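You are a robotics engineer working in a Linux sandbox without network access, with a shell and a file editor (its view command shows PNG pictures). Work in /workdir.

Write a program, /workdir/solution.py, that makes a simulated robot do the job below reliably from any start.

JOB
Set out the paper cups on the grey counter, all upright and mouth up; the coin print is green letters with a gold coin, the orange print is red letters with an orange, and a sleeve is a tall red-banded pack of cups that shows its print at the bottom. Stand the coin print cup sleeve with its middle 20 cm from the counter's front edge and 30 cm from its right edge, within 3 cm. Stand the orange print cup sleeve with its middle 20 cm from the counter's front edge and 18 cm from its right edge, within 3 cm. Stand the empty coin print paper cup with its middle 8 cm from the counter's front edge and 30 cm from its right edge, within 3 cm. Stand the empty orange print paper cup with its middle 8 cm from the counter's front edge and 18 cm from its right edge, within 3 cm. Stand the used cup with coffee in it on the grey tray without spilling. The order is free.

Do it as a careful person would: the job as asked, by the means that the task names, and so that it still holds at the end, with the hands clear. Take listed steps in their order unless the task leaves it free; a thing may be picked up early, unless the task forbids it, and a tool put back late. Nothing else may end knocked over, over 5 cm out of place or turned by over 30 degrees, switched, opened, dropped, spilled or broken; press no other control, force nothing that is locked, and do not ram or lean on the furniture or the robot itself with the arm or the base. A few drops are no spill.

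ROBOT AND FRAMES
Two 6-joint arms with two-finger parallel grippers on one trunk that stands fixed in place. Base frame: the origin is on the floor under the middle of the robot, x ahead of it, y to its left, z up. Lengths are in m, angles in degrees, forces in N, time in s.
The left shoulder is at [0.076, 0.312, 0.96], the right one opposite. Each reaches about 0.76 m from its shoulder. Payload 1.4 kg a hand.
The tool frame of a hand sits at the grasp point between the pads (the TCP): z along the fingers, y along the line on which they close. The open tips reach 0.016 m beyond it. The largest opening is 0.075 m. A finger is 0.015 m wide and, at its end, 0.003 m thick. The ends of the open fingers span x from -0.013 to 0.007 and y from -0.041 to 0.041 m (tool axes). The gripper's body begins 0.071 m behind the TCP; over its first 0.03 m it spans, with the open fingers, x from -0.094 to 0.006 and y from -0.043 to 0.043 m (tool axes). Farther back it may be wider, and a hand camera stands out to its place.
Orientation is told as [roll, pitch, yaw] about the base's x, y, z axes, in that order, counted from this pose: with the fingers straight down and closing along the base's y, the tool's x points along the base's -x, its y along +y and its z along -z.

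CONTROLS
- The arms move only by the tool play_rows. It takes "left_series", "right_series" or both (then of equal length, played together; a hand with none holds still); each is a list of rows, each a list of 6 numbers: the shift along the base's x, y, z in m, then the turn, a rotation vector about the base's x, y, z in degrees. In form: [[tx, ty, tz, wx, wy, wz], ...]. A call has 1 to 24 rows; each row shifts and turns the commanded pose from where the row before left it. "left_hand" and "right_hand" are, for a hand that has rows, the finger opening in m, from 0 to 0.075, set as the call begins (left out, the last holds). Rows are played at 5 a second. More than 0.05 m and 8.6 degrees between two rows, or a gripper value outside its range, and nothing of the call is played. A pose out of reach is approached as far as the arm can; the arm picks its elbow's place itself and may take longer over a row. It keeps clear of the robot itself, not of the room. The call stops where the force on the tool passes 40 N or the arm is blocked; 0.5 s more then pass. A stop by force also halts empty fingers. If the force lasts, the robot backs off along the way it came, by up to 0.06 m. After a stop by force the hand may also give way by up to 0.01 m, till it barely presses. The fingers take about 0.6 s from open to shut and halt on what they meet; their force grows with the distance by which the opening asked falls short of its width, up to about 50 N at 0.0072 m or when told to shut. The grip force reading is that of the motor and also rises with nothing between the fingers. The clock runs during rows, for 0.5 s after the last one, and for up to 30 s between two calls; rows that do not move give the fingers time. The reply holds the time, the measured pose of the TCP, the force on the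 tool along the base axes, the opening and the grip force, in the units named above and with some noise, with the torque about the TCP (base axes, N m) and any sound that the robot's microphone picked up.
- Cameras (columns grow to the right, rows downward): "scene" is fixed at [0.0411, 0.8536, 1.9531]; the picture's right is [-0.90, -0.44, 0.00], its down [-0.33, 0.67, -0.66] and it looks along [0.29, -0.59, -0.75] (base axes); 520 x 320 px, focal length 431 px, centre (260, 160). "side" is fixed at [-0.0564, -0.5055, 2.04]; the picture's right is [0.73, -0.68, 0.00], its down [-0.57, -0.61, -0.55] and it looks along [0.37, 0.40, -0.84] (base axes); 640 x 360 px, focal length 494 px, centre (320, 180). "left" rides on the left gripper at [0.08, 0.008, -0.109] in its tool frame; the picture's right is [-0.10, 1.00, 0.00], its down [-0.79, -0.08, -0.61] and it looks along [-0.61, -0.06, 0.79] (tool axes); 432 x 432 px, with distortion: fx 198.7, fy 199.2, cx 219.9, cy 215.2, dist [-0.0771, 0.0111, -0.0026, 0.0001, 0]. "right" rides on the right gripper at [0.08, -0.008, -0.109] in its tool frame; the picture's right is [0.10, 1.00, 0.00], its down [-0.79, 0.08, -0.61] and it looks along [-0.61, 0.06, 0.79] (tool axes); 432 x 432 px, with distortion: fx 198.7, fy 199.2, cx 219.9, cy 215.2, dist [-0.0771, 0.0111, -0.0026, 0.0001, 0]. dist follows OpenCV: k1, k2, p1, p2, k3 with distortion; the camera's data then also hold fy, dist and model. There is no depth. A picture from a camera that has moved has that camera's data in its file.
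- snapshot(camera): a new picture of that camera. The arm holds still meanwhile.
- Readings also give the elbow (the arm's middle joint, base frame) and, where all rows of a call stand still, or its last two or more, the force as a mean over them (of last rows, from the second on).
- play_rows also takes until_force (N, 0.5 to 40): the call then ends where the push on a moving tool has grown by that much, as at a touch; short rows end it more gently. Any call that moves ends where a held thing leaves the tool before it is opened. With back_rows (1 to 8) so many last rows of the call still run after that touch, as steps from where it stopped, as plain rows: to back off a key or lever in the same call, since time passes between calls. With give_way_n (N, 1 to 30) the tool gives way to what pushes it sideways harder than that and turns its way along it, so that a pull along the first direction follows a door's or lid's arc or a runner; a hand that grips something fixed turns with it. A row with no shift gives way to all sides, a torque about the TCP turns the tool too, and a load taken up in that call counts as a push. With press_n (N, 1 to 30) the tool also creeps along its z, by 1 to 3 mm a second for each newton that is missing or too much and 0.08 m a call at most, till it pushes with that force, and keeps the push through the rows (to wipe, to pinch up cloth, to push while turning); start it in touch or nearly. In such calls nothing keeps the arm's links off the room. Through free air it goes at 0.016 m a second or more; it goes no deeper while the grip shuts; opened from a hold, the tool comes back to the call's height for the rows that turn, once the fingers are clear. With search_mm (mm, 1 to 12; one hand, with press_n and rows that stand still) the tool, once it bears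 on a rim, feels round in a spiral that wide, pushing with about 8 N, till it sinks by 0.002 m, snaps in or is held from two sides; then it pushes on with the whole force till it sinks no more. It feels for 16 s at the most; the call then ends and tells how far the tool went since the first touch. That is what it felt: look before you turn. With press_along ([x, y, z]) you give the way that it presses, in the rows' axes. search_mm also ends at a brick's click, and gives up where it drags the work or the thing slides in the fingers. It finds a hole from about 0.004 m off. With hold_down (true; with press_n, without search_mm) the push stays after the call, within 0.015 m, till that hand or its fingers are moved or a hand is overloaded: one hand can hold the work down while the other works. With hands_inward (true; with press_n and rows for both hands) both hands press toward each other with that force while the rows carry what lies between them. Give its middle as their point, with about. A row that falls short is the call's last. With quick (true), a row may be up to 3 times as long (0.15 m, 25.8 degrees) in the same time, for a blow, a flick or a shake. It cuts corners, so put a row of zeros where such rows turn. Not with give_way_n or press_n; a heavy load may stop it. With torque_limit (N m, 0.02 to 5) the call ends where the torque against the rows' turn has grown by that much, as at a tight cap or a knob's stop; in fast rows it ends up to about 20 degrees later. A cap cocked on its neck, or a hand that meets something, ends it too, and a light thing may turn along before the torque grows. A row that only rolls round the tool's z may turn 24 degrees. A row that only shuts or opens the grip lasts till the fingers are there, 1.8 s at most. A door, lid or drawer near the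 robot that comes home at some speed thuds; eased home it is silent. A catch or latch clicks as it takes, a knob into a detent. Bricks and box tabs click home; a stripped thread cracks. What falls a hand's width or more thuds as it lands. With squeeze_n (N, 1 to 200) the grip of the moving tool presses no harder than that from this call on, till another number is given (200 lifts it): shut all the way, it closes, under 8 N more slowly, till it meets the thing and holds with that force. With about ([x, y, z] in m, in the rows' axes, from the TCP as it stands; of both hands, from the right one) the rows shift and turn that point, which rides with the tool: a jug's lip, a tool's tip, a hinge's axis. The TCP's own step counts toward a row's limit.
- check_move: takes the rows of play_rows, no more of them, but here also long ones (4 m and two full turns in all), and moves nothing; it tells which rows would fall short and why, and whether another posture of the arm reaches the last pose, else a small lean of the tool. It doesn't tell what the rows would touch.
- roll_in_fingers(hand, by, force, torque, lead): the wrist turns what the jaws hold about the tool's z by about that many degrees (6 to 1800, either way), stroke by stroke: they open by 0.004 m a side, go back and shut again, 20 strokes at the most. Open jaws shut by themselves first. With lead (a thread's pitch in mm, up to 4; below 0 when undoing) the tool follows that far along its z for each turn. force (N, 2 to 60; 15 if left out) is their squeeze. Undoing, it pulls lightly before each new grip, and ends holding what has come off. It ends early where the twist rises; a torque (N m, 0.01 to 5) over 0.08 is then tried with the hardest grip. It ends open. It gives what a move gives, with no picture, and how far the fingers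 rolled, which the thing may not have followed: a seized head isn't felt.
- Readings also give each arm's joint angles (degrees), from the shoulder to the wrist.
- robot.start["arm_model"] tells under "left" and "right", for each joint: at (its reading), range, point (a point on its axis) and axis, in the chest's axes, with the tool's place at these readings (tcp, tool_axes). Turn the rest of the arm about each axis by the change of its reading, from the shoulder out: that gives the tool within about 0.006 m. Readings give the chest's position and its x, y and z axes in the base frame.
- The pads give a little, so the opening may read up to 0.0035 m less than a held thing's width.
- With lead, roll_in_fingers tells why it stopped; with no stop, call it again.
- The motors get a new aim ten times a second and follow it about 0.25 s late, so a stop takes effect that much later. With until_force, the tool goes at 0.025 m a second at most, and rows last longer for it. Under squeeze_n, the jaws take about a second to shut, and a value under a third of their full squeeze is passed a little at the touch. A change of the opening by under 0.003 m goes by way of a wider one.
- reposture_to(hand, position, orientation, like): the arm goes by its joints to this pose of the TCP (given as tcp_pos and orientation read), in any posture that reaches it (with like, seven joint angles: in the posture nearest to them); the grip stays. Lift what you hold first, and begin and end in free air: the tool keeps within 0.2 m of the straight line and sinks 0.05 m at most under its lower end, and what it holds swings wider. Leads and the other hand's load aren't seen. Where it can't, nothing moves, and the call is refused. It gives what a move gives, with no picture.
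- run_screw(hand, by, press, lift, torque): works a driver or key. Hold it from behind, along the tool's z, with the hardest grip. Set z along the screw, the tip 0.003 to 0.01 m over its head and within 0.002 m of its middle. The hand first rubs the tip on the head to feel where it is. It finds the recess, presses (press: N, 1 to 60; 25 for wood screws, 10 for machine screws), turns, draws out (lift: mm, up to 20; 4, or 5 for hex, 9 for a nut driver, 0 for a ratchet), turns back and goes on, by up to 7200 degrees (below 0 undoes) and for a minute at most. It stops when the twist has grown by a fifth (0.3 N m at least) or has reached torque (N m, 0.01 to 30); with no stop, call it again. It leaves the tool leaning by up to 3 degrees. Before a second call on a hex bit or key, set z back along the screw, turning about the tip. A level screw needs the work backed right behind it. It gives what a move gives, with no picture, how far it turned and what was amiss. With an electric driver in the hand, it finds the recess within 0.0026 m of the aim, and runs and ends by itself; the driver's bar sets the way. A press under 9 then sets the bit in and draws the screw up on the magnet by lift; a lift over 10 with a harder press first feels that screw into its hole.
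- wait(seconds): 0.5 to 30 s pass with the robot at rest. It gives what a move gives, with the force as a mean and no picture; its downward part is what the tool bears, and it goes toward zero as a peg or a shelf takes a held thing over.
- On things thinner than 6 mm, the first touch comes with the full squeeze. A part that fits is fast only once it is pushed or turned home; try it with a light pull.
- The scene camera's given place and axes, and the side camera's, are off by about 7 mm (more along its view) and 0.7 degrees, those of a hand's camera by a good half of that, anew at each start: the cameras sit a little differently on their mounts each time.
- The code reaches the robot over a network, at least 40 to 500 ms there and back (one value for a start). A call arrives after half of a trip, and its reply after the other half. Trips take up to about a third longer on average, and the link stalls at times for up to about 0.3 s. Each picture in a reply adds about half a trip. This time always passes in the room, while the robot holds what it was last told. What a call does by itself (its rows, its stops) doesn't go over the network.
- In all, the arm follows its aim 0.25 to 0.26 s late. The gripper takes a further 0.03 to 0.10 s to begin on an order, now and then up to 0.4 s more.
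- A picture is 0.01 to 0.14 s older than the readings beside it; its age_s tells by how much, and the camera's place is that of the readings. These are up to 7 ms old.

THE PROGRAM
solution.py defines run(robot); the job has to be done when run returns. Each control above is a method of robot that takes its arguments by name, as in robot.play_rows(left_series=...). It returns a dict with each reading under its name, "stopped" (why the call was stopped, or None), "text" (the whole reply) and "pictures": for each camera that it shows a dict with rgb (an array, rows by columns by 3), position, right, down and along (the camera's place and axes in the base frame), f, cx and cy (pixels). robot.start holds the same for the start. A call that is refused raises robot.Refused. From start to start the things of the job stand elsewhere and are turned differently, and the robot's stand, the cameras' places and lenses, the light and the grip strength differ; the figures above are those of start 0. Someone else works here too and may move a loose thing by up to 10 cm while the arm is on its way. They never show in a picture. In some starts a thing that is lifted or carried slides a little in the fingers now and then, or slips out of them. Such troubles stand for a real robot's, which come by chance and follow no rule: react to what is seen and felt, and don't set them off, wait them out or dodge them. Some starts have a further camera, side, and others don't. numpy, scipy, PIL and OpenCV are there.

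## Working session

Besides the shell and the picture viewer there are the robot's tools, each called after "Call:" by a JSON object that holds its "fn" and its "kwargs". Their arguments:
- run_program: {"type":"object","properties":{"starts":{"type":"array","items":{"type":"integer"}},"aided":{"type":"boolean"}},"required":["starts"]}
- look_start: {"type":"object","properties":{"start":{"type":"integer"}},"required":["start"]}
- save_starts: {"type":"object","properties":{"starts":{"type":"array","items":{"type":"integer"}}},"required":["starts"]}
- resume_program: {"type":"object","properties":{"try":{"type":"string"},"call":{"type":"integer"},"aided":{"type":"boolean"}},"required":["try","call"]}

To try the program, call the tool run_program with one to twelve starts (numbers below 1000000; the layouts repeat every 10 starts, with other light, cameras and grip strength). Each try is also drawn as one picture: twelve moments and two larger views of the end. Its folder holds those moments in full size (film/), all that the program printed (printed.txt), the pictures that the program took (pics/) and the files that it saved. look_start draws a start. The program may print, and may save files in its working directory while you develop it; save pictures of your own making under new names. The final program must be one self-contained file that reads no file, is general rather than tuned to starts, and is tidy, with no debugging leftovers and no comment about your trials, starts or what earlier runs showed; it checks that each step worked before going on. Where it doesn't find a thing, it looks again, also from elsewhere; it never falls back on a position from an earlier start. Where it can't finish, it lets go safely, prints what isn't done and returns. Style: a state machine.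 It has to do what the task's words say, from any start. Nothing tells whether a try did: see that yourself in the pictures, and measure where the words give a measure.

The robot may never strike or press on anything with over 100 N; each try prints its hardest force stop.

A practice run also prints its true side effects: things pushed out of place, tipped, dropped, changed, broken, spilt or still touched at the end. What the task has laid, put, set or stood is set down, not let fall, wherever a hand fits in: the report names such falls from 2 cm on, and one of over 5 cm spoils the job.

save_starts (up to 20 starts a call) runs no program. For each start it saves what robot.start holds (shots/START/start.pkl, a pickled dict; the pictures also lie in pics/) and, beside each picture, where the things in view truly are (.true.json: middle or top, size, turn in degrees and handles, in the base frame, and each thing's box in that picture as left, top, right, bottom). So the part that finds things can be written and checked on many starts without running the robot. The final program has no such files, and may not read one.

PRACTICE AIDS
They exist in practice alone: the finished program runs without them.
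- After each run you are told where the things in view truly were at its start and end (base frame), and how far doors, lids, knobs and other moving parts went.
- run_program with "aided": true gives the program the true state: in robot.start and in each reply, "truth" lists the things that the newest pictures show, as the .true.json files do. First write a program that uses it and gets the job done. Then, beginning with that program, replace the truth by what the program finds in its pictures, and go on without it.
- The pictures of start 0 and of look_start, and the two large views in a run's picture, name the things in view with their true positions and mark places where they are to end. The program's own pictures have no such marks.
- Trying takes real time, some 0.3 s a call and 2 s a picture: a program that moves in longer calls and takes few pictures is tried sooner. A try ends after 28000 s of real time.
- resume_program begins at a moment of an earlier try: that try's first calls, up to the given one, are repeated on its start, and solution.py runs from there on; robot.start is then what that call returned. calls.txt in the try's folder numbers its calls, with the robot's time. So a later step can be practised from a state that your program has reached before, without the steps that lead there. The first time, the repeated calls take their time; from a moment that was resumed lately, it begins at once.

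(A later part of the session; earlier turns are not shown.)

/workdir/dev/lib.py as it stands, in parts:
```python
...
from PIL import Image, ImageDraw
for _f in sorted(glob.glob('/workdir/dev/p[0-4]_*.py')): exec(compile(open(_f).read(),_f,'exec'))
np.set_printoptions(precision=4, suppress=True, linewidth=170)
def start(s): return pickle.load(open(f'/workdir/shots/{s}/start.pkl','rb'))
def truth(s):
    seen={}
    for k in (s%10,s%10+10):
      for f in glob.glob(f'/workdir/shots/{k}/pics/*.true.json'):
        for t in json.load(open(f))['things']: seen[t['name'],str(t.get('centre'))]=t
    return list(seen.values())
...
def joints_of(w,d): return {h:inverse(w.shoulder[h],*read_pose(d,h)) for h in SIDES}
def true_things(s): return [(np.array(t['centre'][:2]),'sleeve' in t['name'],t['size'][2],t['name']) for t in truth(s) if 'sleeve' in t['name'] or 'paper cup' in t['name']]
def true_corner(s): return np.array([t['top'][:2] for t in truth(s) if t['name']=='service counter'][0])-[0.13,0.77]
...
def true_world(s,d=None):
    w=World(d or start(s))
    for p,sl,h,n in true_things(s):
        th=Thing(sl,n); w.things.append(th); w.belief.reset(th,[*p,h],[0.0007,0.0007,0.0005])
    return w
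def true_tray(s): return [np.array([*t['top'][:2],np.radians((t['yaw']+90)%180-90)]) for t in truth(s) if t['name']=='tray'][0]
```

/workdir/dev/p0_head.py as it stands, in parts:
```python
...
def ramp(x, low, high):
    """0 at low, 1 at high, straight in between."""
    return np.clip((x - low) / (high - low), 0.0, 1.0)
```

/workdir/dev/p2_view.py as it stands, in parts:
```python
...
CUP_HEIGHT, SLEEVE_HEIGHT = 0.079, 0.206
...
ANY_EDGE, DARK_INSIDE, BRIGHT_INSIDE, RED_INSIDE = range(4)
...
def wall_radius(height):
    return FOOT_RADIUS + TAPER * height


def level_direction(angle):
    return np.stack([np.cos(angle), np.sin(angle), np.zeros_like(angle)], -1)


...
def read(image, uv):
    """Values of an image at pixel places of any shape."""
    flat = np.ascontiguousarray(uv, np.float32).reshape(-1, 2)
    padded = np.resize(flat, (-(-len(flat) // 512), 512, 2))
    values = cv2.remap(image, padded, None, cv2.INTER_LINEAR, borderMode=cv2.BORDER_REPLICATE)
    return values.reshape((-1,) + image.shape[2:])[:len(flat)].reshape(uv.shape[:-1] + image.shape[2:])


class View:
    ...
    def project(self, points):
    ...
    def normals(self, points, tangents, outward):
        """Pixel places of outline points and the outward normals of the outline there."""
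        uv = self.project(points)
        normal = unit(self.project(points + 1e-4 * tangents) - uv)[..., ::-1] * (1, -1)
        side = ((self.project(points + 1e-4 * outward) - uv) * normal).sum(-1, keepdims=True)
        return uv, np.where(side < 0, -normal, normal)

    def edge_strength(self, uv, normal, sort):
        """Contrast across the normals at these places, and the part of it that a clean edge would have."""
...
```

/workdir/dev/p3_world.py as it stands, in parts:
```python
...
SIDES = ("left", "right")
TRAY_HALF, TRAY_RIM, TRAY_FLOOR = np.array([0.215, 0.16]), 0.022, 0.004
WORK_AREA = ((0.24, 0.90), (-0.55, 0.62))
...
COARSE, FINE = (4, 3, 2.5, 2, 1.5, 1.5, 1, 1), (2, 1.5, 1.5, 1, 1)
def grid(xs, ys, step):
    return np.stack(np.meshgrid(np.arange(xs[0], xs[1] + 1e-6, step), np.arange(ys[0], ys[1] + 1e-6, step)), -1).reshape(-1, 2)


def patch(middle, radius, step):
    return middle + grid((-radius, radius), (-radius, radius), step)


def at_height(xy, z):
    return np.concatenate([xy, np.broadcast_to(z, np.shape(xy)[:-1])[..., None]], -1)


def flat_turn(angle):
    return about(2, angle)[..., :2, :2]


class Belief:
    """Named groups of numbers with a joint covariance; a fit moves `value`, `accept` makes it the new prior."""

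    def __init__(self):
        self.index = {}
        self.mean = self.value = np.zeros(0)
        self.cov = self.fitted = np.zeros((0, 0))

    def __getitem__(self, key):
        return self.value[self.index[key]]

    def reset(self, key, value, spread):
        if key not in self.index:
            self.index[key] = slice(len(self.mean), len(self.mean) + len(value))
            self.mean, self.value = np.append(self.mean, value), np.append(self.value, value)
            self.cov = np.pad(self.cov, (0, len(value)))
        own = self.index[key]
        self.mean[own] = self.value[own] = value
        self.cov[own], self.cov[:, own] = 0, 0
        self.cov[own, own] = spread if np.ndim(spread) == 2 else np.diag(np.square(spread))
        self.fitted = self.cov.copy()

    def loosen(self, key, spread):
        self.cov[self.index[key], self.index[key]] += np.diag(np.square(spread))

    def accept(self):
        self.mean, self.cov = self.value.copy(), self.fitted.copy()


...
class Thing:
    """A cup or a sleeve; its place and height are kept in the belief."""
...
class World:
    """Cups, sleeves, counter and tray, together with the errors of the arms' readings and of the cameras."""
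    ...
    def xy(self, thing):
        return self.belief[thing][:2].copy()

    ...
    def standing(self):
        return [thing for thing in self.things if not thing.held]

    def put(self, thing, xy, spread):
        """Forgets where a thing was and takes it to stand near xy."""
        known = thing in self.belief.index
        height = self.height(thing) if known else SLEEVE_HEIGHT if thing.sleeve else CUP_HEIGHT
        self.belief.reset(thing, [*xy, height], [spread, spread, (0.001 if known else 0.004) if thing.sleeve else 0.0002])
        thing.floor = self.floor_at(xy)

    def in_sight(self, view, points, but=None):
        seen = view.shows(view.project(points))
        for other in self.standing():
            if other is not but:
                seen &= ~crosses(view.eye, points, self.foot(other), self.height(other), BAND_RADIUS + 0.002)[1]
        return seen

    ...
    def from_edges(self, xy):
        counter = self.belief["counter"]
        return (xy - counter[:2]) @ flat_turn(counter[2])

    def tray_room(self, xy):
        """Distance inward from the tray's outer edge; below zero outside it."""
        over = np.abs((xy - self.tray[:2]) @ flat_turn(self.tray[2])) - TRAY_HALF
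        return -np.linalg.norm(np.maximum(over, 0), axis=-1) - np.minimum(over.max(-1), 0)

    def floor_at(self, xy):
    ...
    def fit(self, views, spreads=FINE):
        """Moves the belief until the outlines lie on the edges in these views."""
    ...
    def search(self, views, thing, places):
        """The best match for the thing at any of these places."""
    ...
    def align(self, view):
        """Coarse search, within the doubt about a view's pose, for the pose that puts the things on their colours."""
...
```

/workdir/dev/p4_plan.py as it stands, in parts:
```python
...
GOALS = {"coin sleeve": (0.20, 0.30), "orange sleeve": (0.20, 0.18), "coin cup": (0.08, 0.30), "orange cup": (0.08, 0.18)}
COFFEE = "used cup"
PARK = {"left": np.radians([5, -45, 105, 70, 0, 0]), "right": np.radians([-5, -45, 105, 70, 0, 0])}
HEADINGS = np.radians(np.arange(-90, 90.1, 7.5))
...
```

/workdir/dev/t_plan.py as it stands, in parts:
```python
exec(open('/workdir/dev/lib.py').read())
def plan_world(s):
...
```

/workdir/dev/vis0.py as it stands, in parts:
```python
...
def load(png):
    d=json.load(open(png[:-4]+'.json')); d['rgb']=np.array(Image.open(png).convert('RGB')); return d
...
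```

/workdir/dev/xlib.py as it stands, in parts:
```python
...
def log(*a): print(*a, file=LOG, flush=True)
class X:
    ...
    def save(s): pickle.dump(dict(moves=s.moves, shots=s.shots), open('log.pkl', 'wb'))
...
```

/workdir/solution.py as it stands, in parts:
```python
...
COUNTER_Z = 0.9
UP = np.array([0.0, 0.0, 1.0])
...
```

View /tmp/m.png

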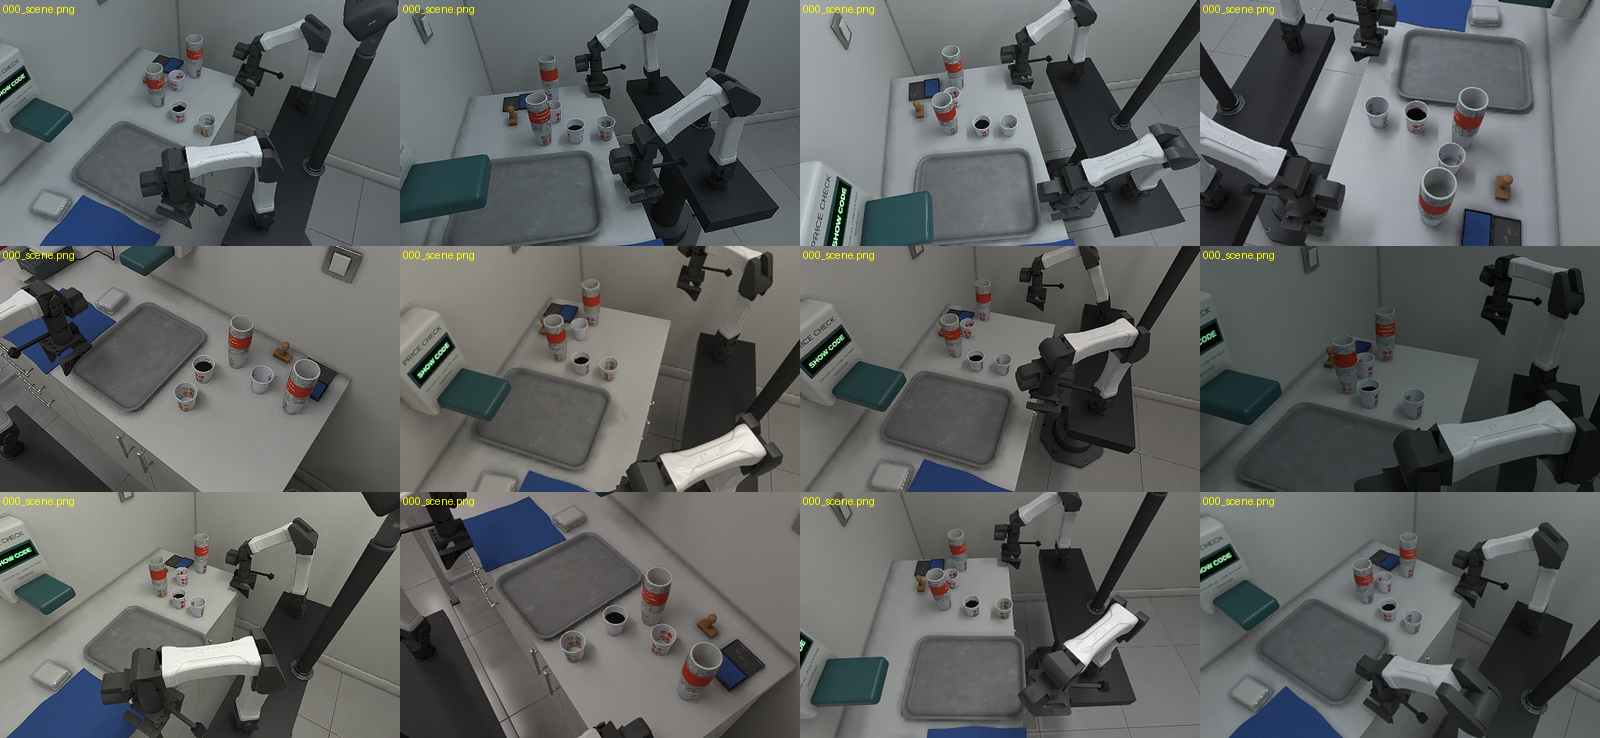

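```bash
cd /workdir
cat > dev/p3b_find.py <<'E'


# ---------------------------------------------------------------- finding and following things

COFFEE = "used cup"
CLEAR, FAINT = 0.72, 0.4   # qualities of a match: surely the thing, and surely not
NUDGE = 0.13               # how far from its last place a thing is looked for


class Scene(World):
    """The world together with the searches that fill it and keep it up to date."""

    def discover(self, views):
        """Searches the work area afresh for two sleeves and three cups; what shows poorly is left out."""
        self.things = []
        for sleeve in (True, True, False, False, False):
            thing = Thing(sleeve)
            match = self.search(views, thing, grid(*WORK_AREA, 0.008))
            if match.quality > CLEAR and match.sight > 0.5:
                self.things.append(thing)
                self.put(thing, match.xy, 0.03)

    def edge_line(self, views, origin, yaws, outward, span):
        """The best of the counter edges at these yaws: its distance out from the origin, its yaw and its score."""
        distances = np.arange(0.03, 0.36, 0.002)
        out = level_direction(yaws + outward)[:, None, None]
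        along = np.cross(UP, out)
        points = at_height(origin, COUNTER_Z) + distances[:, None, None] * out + np.linspace(*span, 30)[:, None] * along
        total = 0
        for view in views:
            uv, normal = view.normals(points, along, out)
            inside = ramp(read(view.light, view.project(points - 0.015 * out)), 0.5, 0.75)
            score = ((view.edge_strength(uv, normal, BRIGHT_INSIDE)[1] * inside - 0.2) * self.in_sight(view, points)).mean(-1)
            total = total + ndimage.maximum_filter1d(score, 3) + 0.2 * score
        k, i = np.unravel_index(np.argmax(total), total.shape)
        return distances[i], yaws[k], total[k, i]

    def find_counter(self, views):
        """Finds the counter's front and right edges, outward from the things; returns whether both are plain."""
        places = np.array([self.xy(thing) for thing in self.things])
        origin = places.min(0) + 0.02
        ahead, yaw, front = self.edge_line(views, origin, np.radians(np.arange(-8, 8.1, 0.5)), np.pi, (-0.33, 0.0))
        aside, _, right = self.edge_line(views, origin, yaw + np.radians([-1, 0, 1]), -np.pi / 2, (0.02 - ahead, 0.36 - ahead))
        self.belief.reset("counter", [*(origin - flat_turn(yaw) @ (ahead, aside)), yaw], [0.02, 0.02, 0.05])
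        self.edge_scores = front, right
        return min(front, right) > 0.5

    def find_tray(self, views):
        """Finds the tray as a dull grey rectangle on the lighter counter; returns whether it is plain."""
        step, xs, ys = 0.01, (0.2, 0.95), (-0.3, 0.95)
        places = grid(xs, ys, step)
        spots, dull, sight = at_height(places, COUNTER_Z + TRAY_RIM / 2), 0.0, 0.0
        for view in views:
            uv = view.project(spots)
            light, seen = read(view.light, uv), self.in_sight(view, spots)
            dull = dull + seen * read(view.grey, uv) * (2 * ramp(light, 0.9, 0.72) - 1)
            sight = sight + seen
        dull = dull / (sight + 0.3)
        if "counter" in self.belief.index:
            dull *= self.from_edges(places).min(1) > 0.01
        shape = np.unique(places[:, 1]).size, -1
        stencil, best = patch(np.zeros(2), 0.3, step), (-np.inf, None)
        for yaw in np.radians(np.arange(-20, 20.1, 2)):
            room = rectangle_room(stencil @ flat_turn(yaw), TRAY_HALF)
            weight = np.where(room > 0, 1 + 2 * (room < 0.04), -3.0 * (room > -0.04)).reshape(61, 61)
            score = cv2.filter2D(dull.reshape(shape), -1, weight / np.abs(weight).sum(), borderType=cv2.BORDER_CONSTANT).ravel()
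            best = max(best, (score.max(), (*places[np.argmax(score)], yaw)))
        self.tray_score = best[0]
        if best[0] > 0.25:
            self.tray = np.array(best[1])
        return best[0] > 0.25

    def read_prints(self, view):
        """Adds what this view shows of each thing's inks and of dark coffee in its mouth."""
        for thing in self.standing():
            if view.support.get(thing, (0, 0))[1] > 0.55:
                foot = self.foot(thing)
                facing = np.arctan2(*(view.eye - foot)[1::-1])
                heights = np.linspace(0.038, 0.057, 8)[:, None, None]
                wall = foot + heights * UP + wall_radius(heights) * level_direction(facing + np.linspace(-1.1, 1.1, 30))
                sharp = min(view.focal[0] / np.linalg.norm(view.eye - foot) / 600, 1.0) ** 2
                inks = read(view.inks, view.project(wall)) * self.in_sight(view, wall, thing)[..., None]
                thing.inks += sharp * inks.mean((0, 1))
                mouth = at_height(patch(foot[:2], 0.02, 0.004), thing.floor + CUP_HEIGHT)
                dark = ramp(read(view.light, view.project(mouth)), 0.4, 0.25) * self.in_sight(view, mouth, thing)
                thing.coffee = max(thing.coffee, dark.mean())

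    def name_things(self):
        """Gives each thing its role, by the coffee and the green ink seen; returns whether that is beyond doubt."""
        def green(thing):
            return thing.inks[0] / (thing.inks.sum() + 0.01)

        used, *cups = sorted((thing for thing in self.things if not thing.sleeve), key=lambda thing: -thing.coffee)
        used.role, sure = COFFEE, used.coffee > cups[0].coffee + 0.15
        for kind, pair in (("cup", cups), ("sleeve", [thing for thing in self.things if thing.sleeve])):
            orange, coin = sorted(pair, key=green)
            orange.role, coin.role = "orange " + kind, "coin " + kind
            sure &= green(coin) > 2 * green(orange) + 0.1
        return sure
E
python3 - <<'E'
import re
p='/workdir/dev/p3_world.py'; s=open(p).read()
s=s.replace('''        over = np.abs((xy - self.tray[:2]) @ flat_turn(self.tray[2])) - TRAY_HALF
        return -np.linalg.norm(np.maximum(over, 0), axis=-1) - np.minimum(over.max(-1), 0)
''','''        return rectangle_room((xy - self.tray[:2]) @ flat_turn(self.tray[2]), TRAY_HALF)
''').replace('''class Belief:''','''def rectangle_room(xy, half):
    over = np.abs(xy) - half
    return -np.linalg.norm(np.maximum(over, 0), axis=-1) - np.minimum(over.max(-1), 0)


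class Belief:''')
open(p,'w').write(s)
p='/workdir/dev/p4_plan.py'; s=open(p).read()
s=s.replace('COFFEE = "used cup"\n',''); open(p,'w').write(s)
p='/workdir/dev/lib.py'; s=open(p).read()
s=s.replace("p[0-4]_*.py","p[0-4]*_*.py").replace("w=World(d or start(s))","w=Scene(d or start(s))"); open(p,'w').write(s)
E
cat > dev/t_survey0.py <<'E'
exec(open('/workdir/dev/lib.py').read())
for s in (5,0,16,3):
  L=pickle.load(open(f'/workdir/runs/007_start{s}/log.pkl','rb'))
  for pick in ((2,3,14,15),(4,5,16,17),(6,7,18,19)):
    t0=time.time(); d=start(s); w=Scene(d)
    for h in SIDES: w.view(h,d['pictures'][h],joints_of(w,d))
    def mk(i):
        tag,cam,r,last=L[i]; return w.view(cam,r['pictures'][cam],joints_of(w,last))
    views=[mk(0)]; w.discover(views); n0=len(w.things); views=[mk(0)]; w.discover(views); w.fit(views); n1=len(w.things)
    for i in pick:
        v=mk(i); w.align(v); views.append(v); w.fit(views,COARSE)
    t1=time.time()
    w.discover(views); w.fit(views,COARSE)
    t2=time.time()
    ok=w.find_counter(views); w.fit(views,COARSE); ok2=w.find_tray(views)
    for v in views: w.read_prints(v)
    sure=w.name_things() if len(w.things)==5 else None
    T=true_things(s)
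    print(s,pick,n0,n1,len(w.things),'counter',ok,np.round(w.edge_scores,2),((w.belief['counter'][:2]-true_corner(s))*1000).round(),np.degrees(w.belief['counter'][2]).round(1),'tray %.2f'%w.tray_score,((w.tray-true_tray(s))*[1000,1000,57]).round(),sure,'%.1f %.1f %.1f'%(t1-t0,t2-t1,time.time()-t2))
    for th in w.things:
        p,sl,h,n=min(T,key=lambda t:np.linalg.norm(t[0]-w.xy(th)))
        print('    %-14s %-24s'%(th.role,n),((w.xy(th)-p)*1000).round(),th.inks.round(3),'%.2f'%th.coffee,[round(float(v.support.get(th,(0,0))[1]),2) for v in views])
E
ls dev/p*; python3 dev/t_survey0.py
```

```text
dev/p0_head.py
dev/p1_kin.py
dev/p2_view.py
dev/p3_world.py
dev/p3b_find.py
dev/p4_plan.py
5 (2, 3, 14, 15) 5 5 5 counter True [1.59 2.78] [12.  7.] 0.2 tray 0.46 [ 4.  0. -2.] True 2.6 3.0 0.9
    orange sleeve  orange print cup sleeve  [7. 2.] [0.    0.471] 0.00 [0.71, 0.77, 0.75, 0.77, 0.78]
    coin sleeve    coin print cup sleeve    [6. 2.] [0.182 0.052] 0.01 [0.74, 0.77, 0.7, 0.73, 0.78]
    coin cup       coin print paper cup     [6. 2.] [0.448 0.195] 0.00 [0.82, 0.0, 0.79, 0.82, 0.82]
    orange cup     orange print paper cup   [6. 1.] [0.    0.438] 0.00 [0.78, 0.79, 0.72, 0.8, 0.82]
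    used cup       orange print paper cup   [7. 2.] [0.    0.452] 0.42 [0.81, 0.84, 0.74, 0.82, 0.79]
5 (4, 5, 16, 17) 5 5 5 counter True [1.27 3.19] [10.  7.] 0.1 tray 0.47 [-6.  0. -2.] True 2.5 2.8 1.0
    orange sleeve  orange print cup sleeve  [5. 2.] [0.    0.349] 0.00 [0.71, 0.7, 0.78, 0.8, 0.77]
    coin sleeve    coin print cup sleeve    [6. 1.] [0.026 0.005] 0.01 [0.73, 0.74, 0.76, 0.77, 0.79]
    coin cup       coin print paper cup     [6. 2.] [0.128 0.121] 0.00 [0.82, 0.78, 0.82, 0.81, 0.82]
    orange cup     orange print paper cup   [6. 1.] [0.    0.465] 0.00 [0.78, 0.75, 0.78, 0.75, 0.8]
    used cup       orange print paper cup   [7. 2.] [0.    0.074] 0.42 [0.8, 0.75, 0.75, 0.82, 0.8]
5 (6, 7, 18, 19) 5 5 5 counter True [1.93 3.91] [9. 5.] -0.2 tray 0.47 [-6.  0. -2.] True 2.5 2.9 1.0
    orange sleeve  orange print cup sleeve  [ 4. -1.] [0.    0.321] 0.00 [0.71, 0.78, 0.75, 0.8, 0.78]
    coin sleeve    coin print cup sleeve    [ 5. -1.] [0.071 0.01 ] 0.01 [0.74, 0.72, 0.73, 0.76, 0.8]
    coin cup       coin print paper cup     [5. 0.] [0.31  0.198] 0.00 [0.81, 0.81, 0.81, 0.83, 0.84]
    used cup       orange print paper cup   [ 6. -0.] [0.    0.265] 0.42 [0.8, 0.81, 0.81, 0.78, 0.82]
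    orange cup     orange print paper cup   [ 5. -2.] [0.    0.404] 0.00 [0.78, 0.79, 0.7, 0.75, 0.82]
0 (2, 3, 14, 15) 5 5 5 counter True [2.6  1.91] [13.  4.] 0.4 tray 0.54 [36. -6.  1.] True 2.6 3.0 1.0
    orange sleeve  orange print cup sleeve  [ 8. -2.] [0.    0.704] 0.01 [0.74, 0.77, 0.79, 0.7, 0.69]
    coin sleeve    coin print cup sleeve    [ 6. -0.] [0.31  0.089] 0.00 [0.71, 0.73, 0.79, 0.72, 0.72]
    used cup       orange print paper cup   [ 6. -1.] [0.    0.969] 0.39 [0.77, 0.81, 0.83, 0.76, 0.79]
    coin cup       coin print paper cup     [ 5. -2.] [0.34  0.266] 0.02 [0.76, 0.81, 0.86, 0.83, 0.83]
    orange cup     orange print paper cup   [ 7. -1.] [0.    0.524] 0.00 [0.8, 0.8, 0.76, 0.76, 0.83]
0 (4, 5, 16, 17) 5 5 5 counter True [2.38 2.18] [13.  3.] 0.5 tray 0.54 [36.  4.  3.] True 2.6 2.9 1.0
    orange sleeve  orange print cup sleeve  [ 8. -2.] [0.    0.711] 0.00 [0.74, 0.81, 0.79, 0.79, 0.76]
    coin sleeve    coin print cup sleeve    [7. 0.] [0.289 0.089] 0.00 [0.7, 0.78, 0.74, 0.75, 0.74]
    used cup       orange print paper cup   [ 6. -1.] [0.    0.871] 0.41 [0.78, 0.82, 0.83, 0.79, 0.79]
    coin cup       coin print paper cup     [ 5. -2.] [0.527 0.207] 0.01 [0.76, 0.83, 0.75, 0.85, 0.79]
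    orange cup     orange print paper cup   [ 7. -1.] [0.    0.481] 0.00 [0.8, 0.78, 0.77, 0.77, 0.78]
0 (6, 7, 18, 19) 5 5 5 counter True [3.3  2.57] [11.  1.] 0.3 tray 0.56 [36. -6.  3.] True 2.6 3.0 1.0
    orange sleeve  orange print cup sleeve  [ 6. -5.] [0.    0.481] 0.00 [0.75, 0.8, 0.8, 0.74, 0.72]
    coin sleeve    coin print cup sleeve    [ 7. -3.] [0.263 0.077] 0.00 [0.71, 0.78, 0.77, 0.72, 0.75]
    coin cup       coin print paper cup     [ 4. -4.] [0.564 0.206] 0.00 [0.75, 0.85, 0.0, 0.83, 0.81]
    used cup       orange print paper cup   [ 6. -4.] [0.    0.707] 0.38 [0.76, 0.82, 0.84, 0.79, 0.76]
    orange cup     orange print paper cup   [ 7. -4.] [0.    0.314] 0.00 [0.79, 0.75, 0.8, 0.81, 0.78]
16 (2, 3, 14, 15) 4 4 5 counter True [1.74 2.55] [7. 3.] -0.5 tray 0.51 [ 7. -9. -2.] True 2.4 2.8 1.0
    coin sleeve    coin print cup sleeve    [ 5. -6.] [0.184 0.02 ] 0.00 [0.7, 0.77, 0.76, 0.79, 0.81]
    orange sleeve  orange print cup sleeve  [ 2. -6.] [0.    0.443] 0.01 [0.69, 0.79, 0.72, 0.77, 0.78]
    orange cup     orange print paper cup   [ 5. -7.] [0.    0.462] 0.00 [0.68, 0.81, 0.77, 0.82, 0.81]
    coin cup       coin print paper cup     [ 5. -5.] [0.235 0.139] 0.00 [0.8, 0.83, 0.81, 0.0, 0.77]
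    used cup       orange print paper cup   [ 6. -4.] [0.    0.175] 0.65 [0.79, 0.74, 0.77, 0.0, 0.8]
16 (4, 5, 16, 17) 4 4 5 counter True [2.43 3.5 ] [8. 1.] -0.1 tray 0.52 [ 7. -9. -2.] True 2.3 2.9 1.0
    orange sleeve  orange print cup sleeve  [ 3. -5.] [0.    0.379] 0.01 [0.68, 0.74, 0.78, 0.77, 0.76]
    coin sleeve    coin print cup sleeve    [ 5. -5.] [0.206 0.017] 0.00 [0.7, 0.7, 0.77, 0.79, 0.73]
    orange cup     orange print paper cup   [ 5. -5.] [0.    0.301] 0.00 [0.68, 0.77, 0.77, 0.81, 0.76]
    coin cup       coin print paper cup     [ 4. -4.] [0.321 0.176] 0.00 [0.8, 0.76, 0.83, 0.81, 0.78]
    used cup       orange print paper cup   [ 6. -4.] [0.    0.249] 0.65 [0.79, 0.74, 0.78, 0.78, 0.8]
16 (6, 7, 18, 19) 4 4 5 counter True [3.16 3.99] [6. 3.] -0.5 tray 0.53 [ 7. -9. -2.] True 2.5 2.9 1.0
    orange sleeve  orange print cup sleeve  [ 1. -6.] [0.    0.319] 0.01 [0.68, 0.75, 0.78, 0.76, 0.75]
    coin sleeve    coin print cup sleeve    [ 4. -6.] [0.166 0.006] 0.00 [0.7, 0.74, 0.7, 0.8, 0.76]
    orange cup     orange print paper cup   [ 4. -6.] [0.    0.244] 0.00 [0.69, 0.79, 0.76, 0.8, 0.74]
    coin cup       coin print paper cup     [ 4. -4.] [0.223 0.132] 0.00 [0.8, 0.8, 0.77, 0.77, 0.8]
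    used cup       orange print paper cup   [ 5. -4.] [0.    0.164] 0.64 [0.79, 0.71, 0.74, 0.76, 0.81]
3 (2, 3, 14, 15) 5 5 5 counter True [2.2  2.14] [8. 6.] -0.1 tray 0.47 [  3. -10.  -2.] True 2.5 3.0 1.0
    orange sleeve  orange print cup sleeve  [ 5. -0.] [0.    0.671] 0.22 [0.71, 0.75, 0.78, 0.72, 0.76]
    coin sleeve    coin print cup sleeve    [6. 1.] [0.285 0.109] 0.33 [0.74, 0.7, 0.72, 0.69, 0.77]
    coin cup       coin print paper cup     [5. 1.] [0.197 0.039] 0.03 [0.78, 0.0, 0.78, 0.84, 0.74]
    used cup       orange print paper cup   [5. 1.] [0.    0.607] 0.69 [0.7, 0.73, 0.8, 0.76, 0.77]
    orange cup     orange print paper cup   [6. 1.] [0.    0.746] 0.03 [0.83, 0.69, 0.74, 0.66, 0.71]
3 (4, 5, 16, 17) 5 5 5 counter True [2.27 2.56] [8. 7.] -0.1 tray 0.46 [  3. -10.  -2.] True 2.5 2.9 1.0
    orange sleeve  orange print cup sleeve  [5. 1.] [0.    0.533] 0.22 [0.71, 0.77, 0.77, 0.7, 0.72]
    coin sleeve    coin print cup sleeve    [5. 2.] [0.195 0.067] 0.33 [0.74, 0.76, 0.7, 0.76, 0.76]
    coin cup       coin print paper cup     [5. 2.] [0.424 0.129] 0.03 [0.78, 0.81, 0.72, 0.79, 0.83]
    used cup       orange print paper cup   [5. 2.] [0.    0.643] 0.68 [0.69, 0.77, 0.8, 0.8, 0.76]
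    orange cup     orange print paper cup   [5. 1.] [0.    0.576] 0.03 [0.81, 0.68, 0.75, 0.74, 0.71]
3 (6, 7, 18, 19) 5 5 5 counter True [2.83 2.93] [8. 5.] 0.2 tray 0.47 [-7.  0.  0.] True 2.5 3.0 1.0
    orange sleeve  orange print cup sleeve  [3. 3.] [0.    0.609] 0.22 [0.71, 0.76, 0.74, 0.76, 0.74]
    coin sleeve    coin print cup sleeve    [4. 4.] [0.132 0.05 ] 0.32 [0.75, 0.72, 0.69, 0.76, 0.75]
    coin cup       coin print paper cup     [3. 4.] [0.337 0.203] 0.03 [0.78, 0.8, 0.78, 0.81, 0.78]
    used cup       orange print paper cup   [3. 4.] [0.    0.443] 0.68 [0.69, 0.77, 0.77, 0.82, 0.79]
    orange cup     orange print paper cup   [4. 3.] [0.    0.619] 0.03 [0.82, 0.6, 0.76, 0.67, 0.72]
```

```bash
cd /workdir && cat > /tmp/t.py <<'E'
exec(open('/workdir/dev/lib.py').read())
for s in (0,1,2,3,5,6,7,8,9): print(s,[(t['top'],t['size'],t['yaw']) for t in truth(s) if t['name']=='tray'][0], true_corner(s))
s=0
L=pickle.load(open(f'/workdir/runs/007_start{s}/log.pkl','rb'))
d=start(s); w=true_world(s)
for h in SIDES: w.view(h,d['pictures'][h],joints_of(w,d))
def mk(i):
    tag,cam,r,last=L[i]; return w.view(cam,r['pictures'][cam],joints_of(w,last))
views=[]
for i in (0,1,2,14,15,16,17,18):
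    v=mk(i); w.align(v); views.append(v); w.fit(views,COARSE)
tr=true_tray(s); ims=[]
for v in views:
    P=grid((0.2,0.95),(0.0,0.75),0.002); n=int(round(len(P)**.5))
    sp=at_height(P,0.92); uv=v.project(sp)
    im=np.clip(read(v.light,uv)*200,0,255)*(0.4+0.6*w.in_sight(v,sp)); im=np.dstack([im.reshape(n,n)]*3).astype('uint8')
    im[(np.abs(rectangle_room((P-tr[:2])@flat_turn(tr[2]),TRAY_HALF))<0.001).reshape(n,n)]=(255,0,0)
    ims.append(im)
Image.fromarray(np.vstack([np.hstack(ims[:4]),np.hstack(ims[4:])])).save('/tmp/m.png')
E
python3 /tmp/t.py
```

```text
0 ([0.544, 0.326, 0.904], [0.37, 0.26], 177.0) [ 0.35 -0.33]
1 ([0.689, 0.255, 0.904], [0.37, 0.26], -4.0) [ 0.35 -0.38]
2 ([0.631, 0.211, 0.904], [0.37, 0.26], -6.0) [ 0.35 -0.43]
3 ([0.677, 0.27, 0.904], [0.37, 0.26], -176.0) [ 0.35 -0.38]
5 ([0.656, 0.21, 0.904], [0.37, 0.26], 0.0) [ 0.3  -0.43]
6 ([0.603, 0.529, 0.904], [0.37, 0.26], 2.0) [ 0.3  -0.13]
7 ([0.61, 0.221, 0.904], [0.37, 0.26], 180.0) [ 0.3  -0.43]
8 ([0.523, 0.257, 0.904], [0.37, 0.26], 3.0) [ 0.35 -0.38]
9 ([0.568, 0.264, 0.904], [0.37, 0.26], -175.0) [ 0.35 -0.38]
```

View /tmp/m.png

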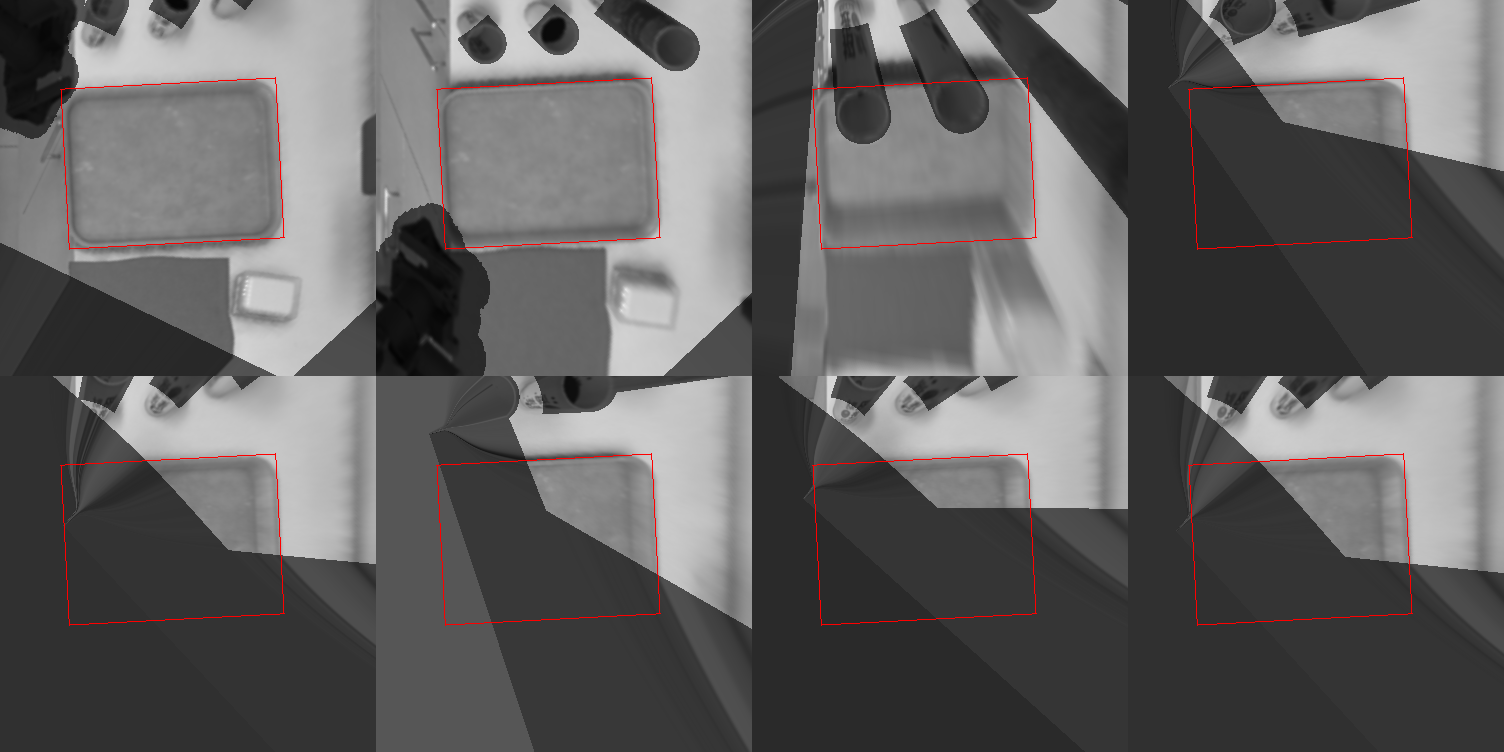

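```bash
cd /workdir && cat >> /tmp/t.py <<'E'
ims=[]
for v in views:
    P=grid((0.2,0.95),(0.0,0.75),0.002); n=int(round(len(P)**.5))
    sp=at_height(P,0.911); uv=v.project(sp); seen=w.in_sight(v,sp)
    im=np.dstack([read(v.grey,uv)*255*seen,ramp(read(v.light,uv),0.9,0.72)*255*seen,~seen*80]).reshape(n,n,3).astype('uint8')
    im[(np.abs(rectangle_room((P-tr[:2])@flat_turn(tr[2]),TRAY_HALF))<0.001).reshape(n,n)]=(255,255,255)
    ims.append(im)
Image.fromarray(np.vstack([np.hstack(ims[:4]),np.hstack(ims[4:])])).resize((1128,564)).save('/tmp/m.png')
E
python3 /tmp/t.py >/dev/null
```

```text
(no output)
```

View /tmp/m.png

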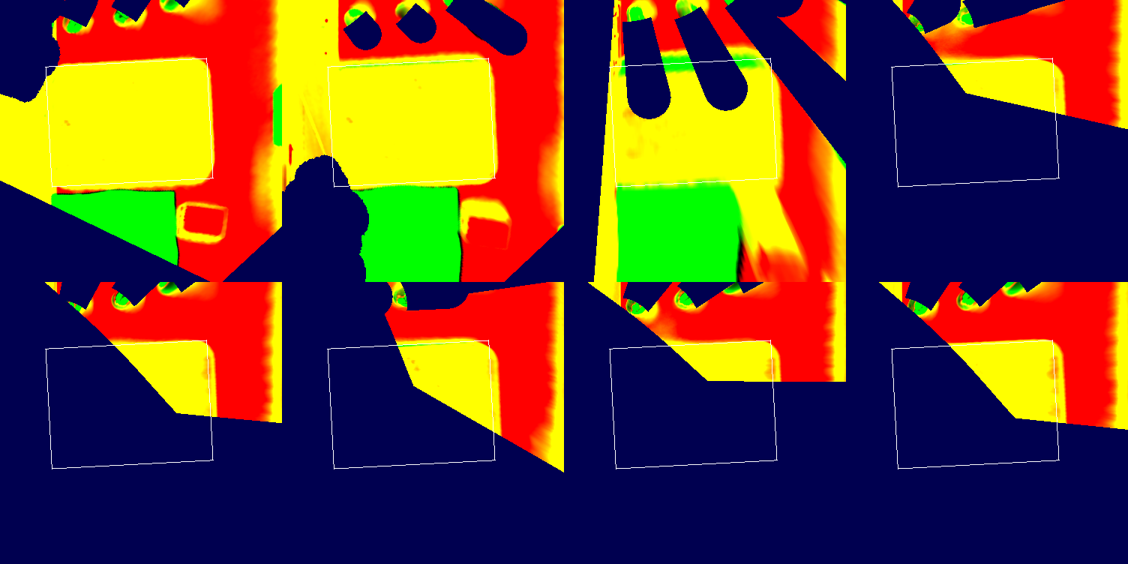

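```bash
cd /workdir && python3 - <<'E'
p='/workdir/dev/p3b_find.py'; s=open(p).read()
old=s[s.index("        spots, dull, sight = at_height(places, COUNTER_Z + TRAY_RIM / 2)"):s.index("        dull = dull / (sight + 0.3)")]
new='''        spots, dull, sight = np.array([at_height(places, COUNTER_Z + z) for z in (0, TRAY_RIM)]), 0.0, 0.0
        for view in views:
            uv, seen = view.project(spots), self.in_sight(view, spots).all(0)
            dull = dull + seen * (read(view.grey, uv) * (2 * ramp(read(view.light, uv), 0.9, 0.72) - 1)).min(0)
            sight = sight + seen
'''
s=s.replace(old,new); open(p,'w').write(s)
E
python3 dev/t_survey0.py | grep counter
```

```text
5 (2, 3, 14, 15) 5 5 5 counter True [1.59 2.78] [12.  7.] 0.2 tray 0.54 [ 4. 10.  0.] True 2.6 2.9 1.0
5 (4, 5, 16, 17) 5 5 5 counter True [1.27 3.19] [10.  7.] 0.1 tray 0.55 [ 4.  0. -2.] True 2.5 2.8 1.0
5 (6, 7, 18, 19) 5 5 5 counter True [1.93 3.91] [9. 5.] -0.2 tray 0.54 [4. 0. 0.] True 2.5 2.8 1.1
0 (2, 3, 14, 15) 5 5 5 counter True [2.6  1.91] [13.  4.] 0.4 tray 0.52 [6. 4. 1.] True 2.6 2.9 1.0
0 (4, 5, 16, 17) 5 5 5 counter True [2.38 2.18] [13.  3.] 0.5 tray 0.52 [ 6. -6.  1.] True 2.5 3.0 1.0
0 (6, 7, 18, 19) 5 5 5 counter True [3.3  2.57] [11.  1.] 0.3 tray 0.56 [6. 4. 3.] True 2.5 3.0 1.0
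16 (2, 3, 14, 15) 4 4 5 counter True [1.74 2.55] [7. 3.] -0.5 tray 0.57 [ 7. -9.  0.] True 2.4 2.9 1.0
16 (4, 5, 16, 17) 4 4 5 counter True [2.43 3.5 ] [8. 1.] -0.1 tray 0.57 [ 7. -9.  0.] True 2.4 2.9 0.9
16 (6, 7, 18, 19) 4 4 5 counter True [3.16 3.99] [6. 3.] -0.5 tray 0.56 [ 7. -9.  0.] True 2.3 2.8 1.0
3 (2, 3, 14, 15) 5 5 5 counter True [2.2  2.14] [8. 6.] -0.1 tray 0.53 [3. 0. 0.] True 2.3 2.8 0.9
3 (4, 5, 16, 17) 5 5 5 counter True [2.27 2.56] [8. 7.] -0.1 tray 0.55 [13.  0.  2.] True 2.4 2.8 1.0
3 (6, 7, 18, 19) 5 5 5 counter True [2.83 2.93] [8. 5.] 0.2 tray 0.56 [3. 0. 0.] True 2.3 2.8 1.0
```

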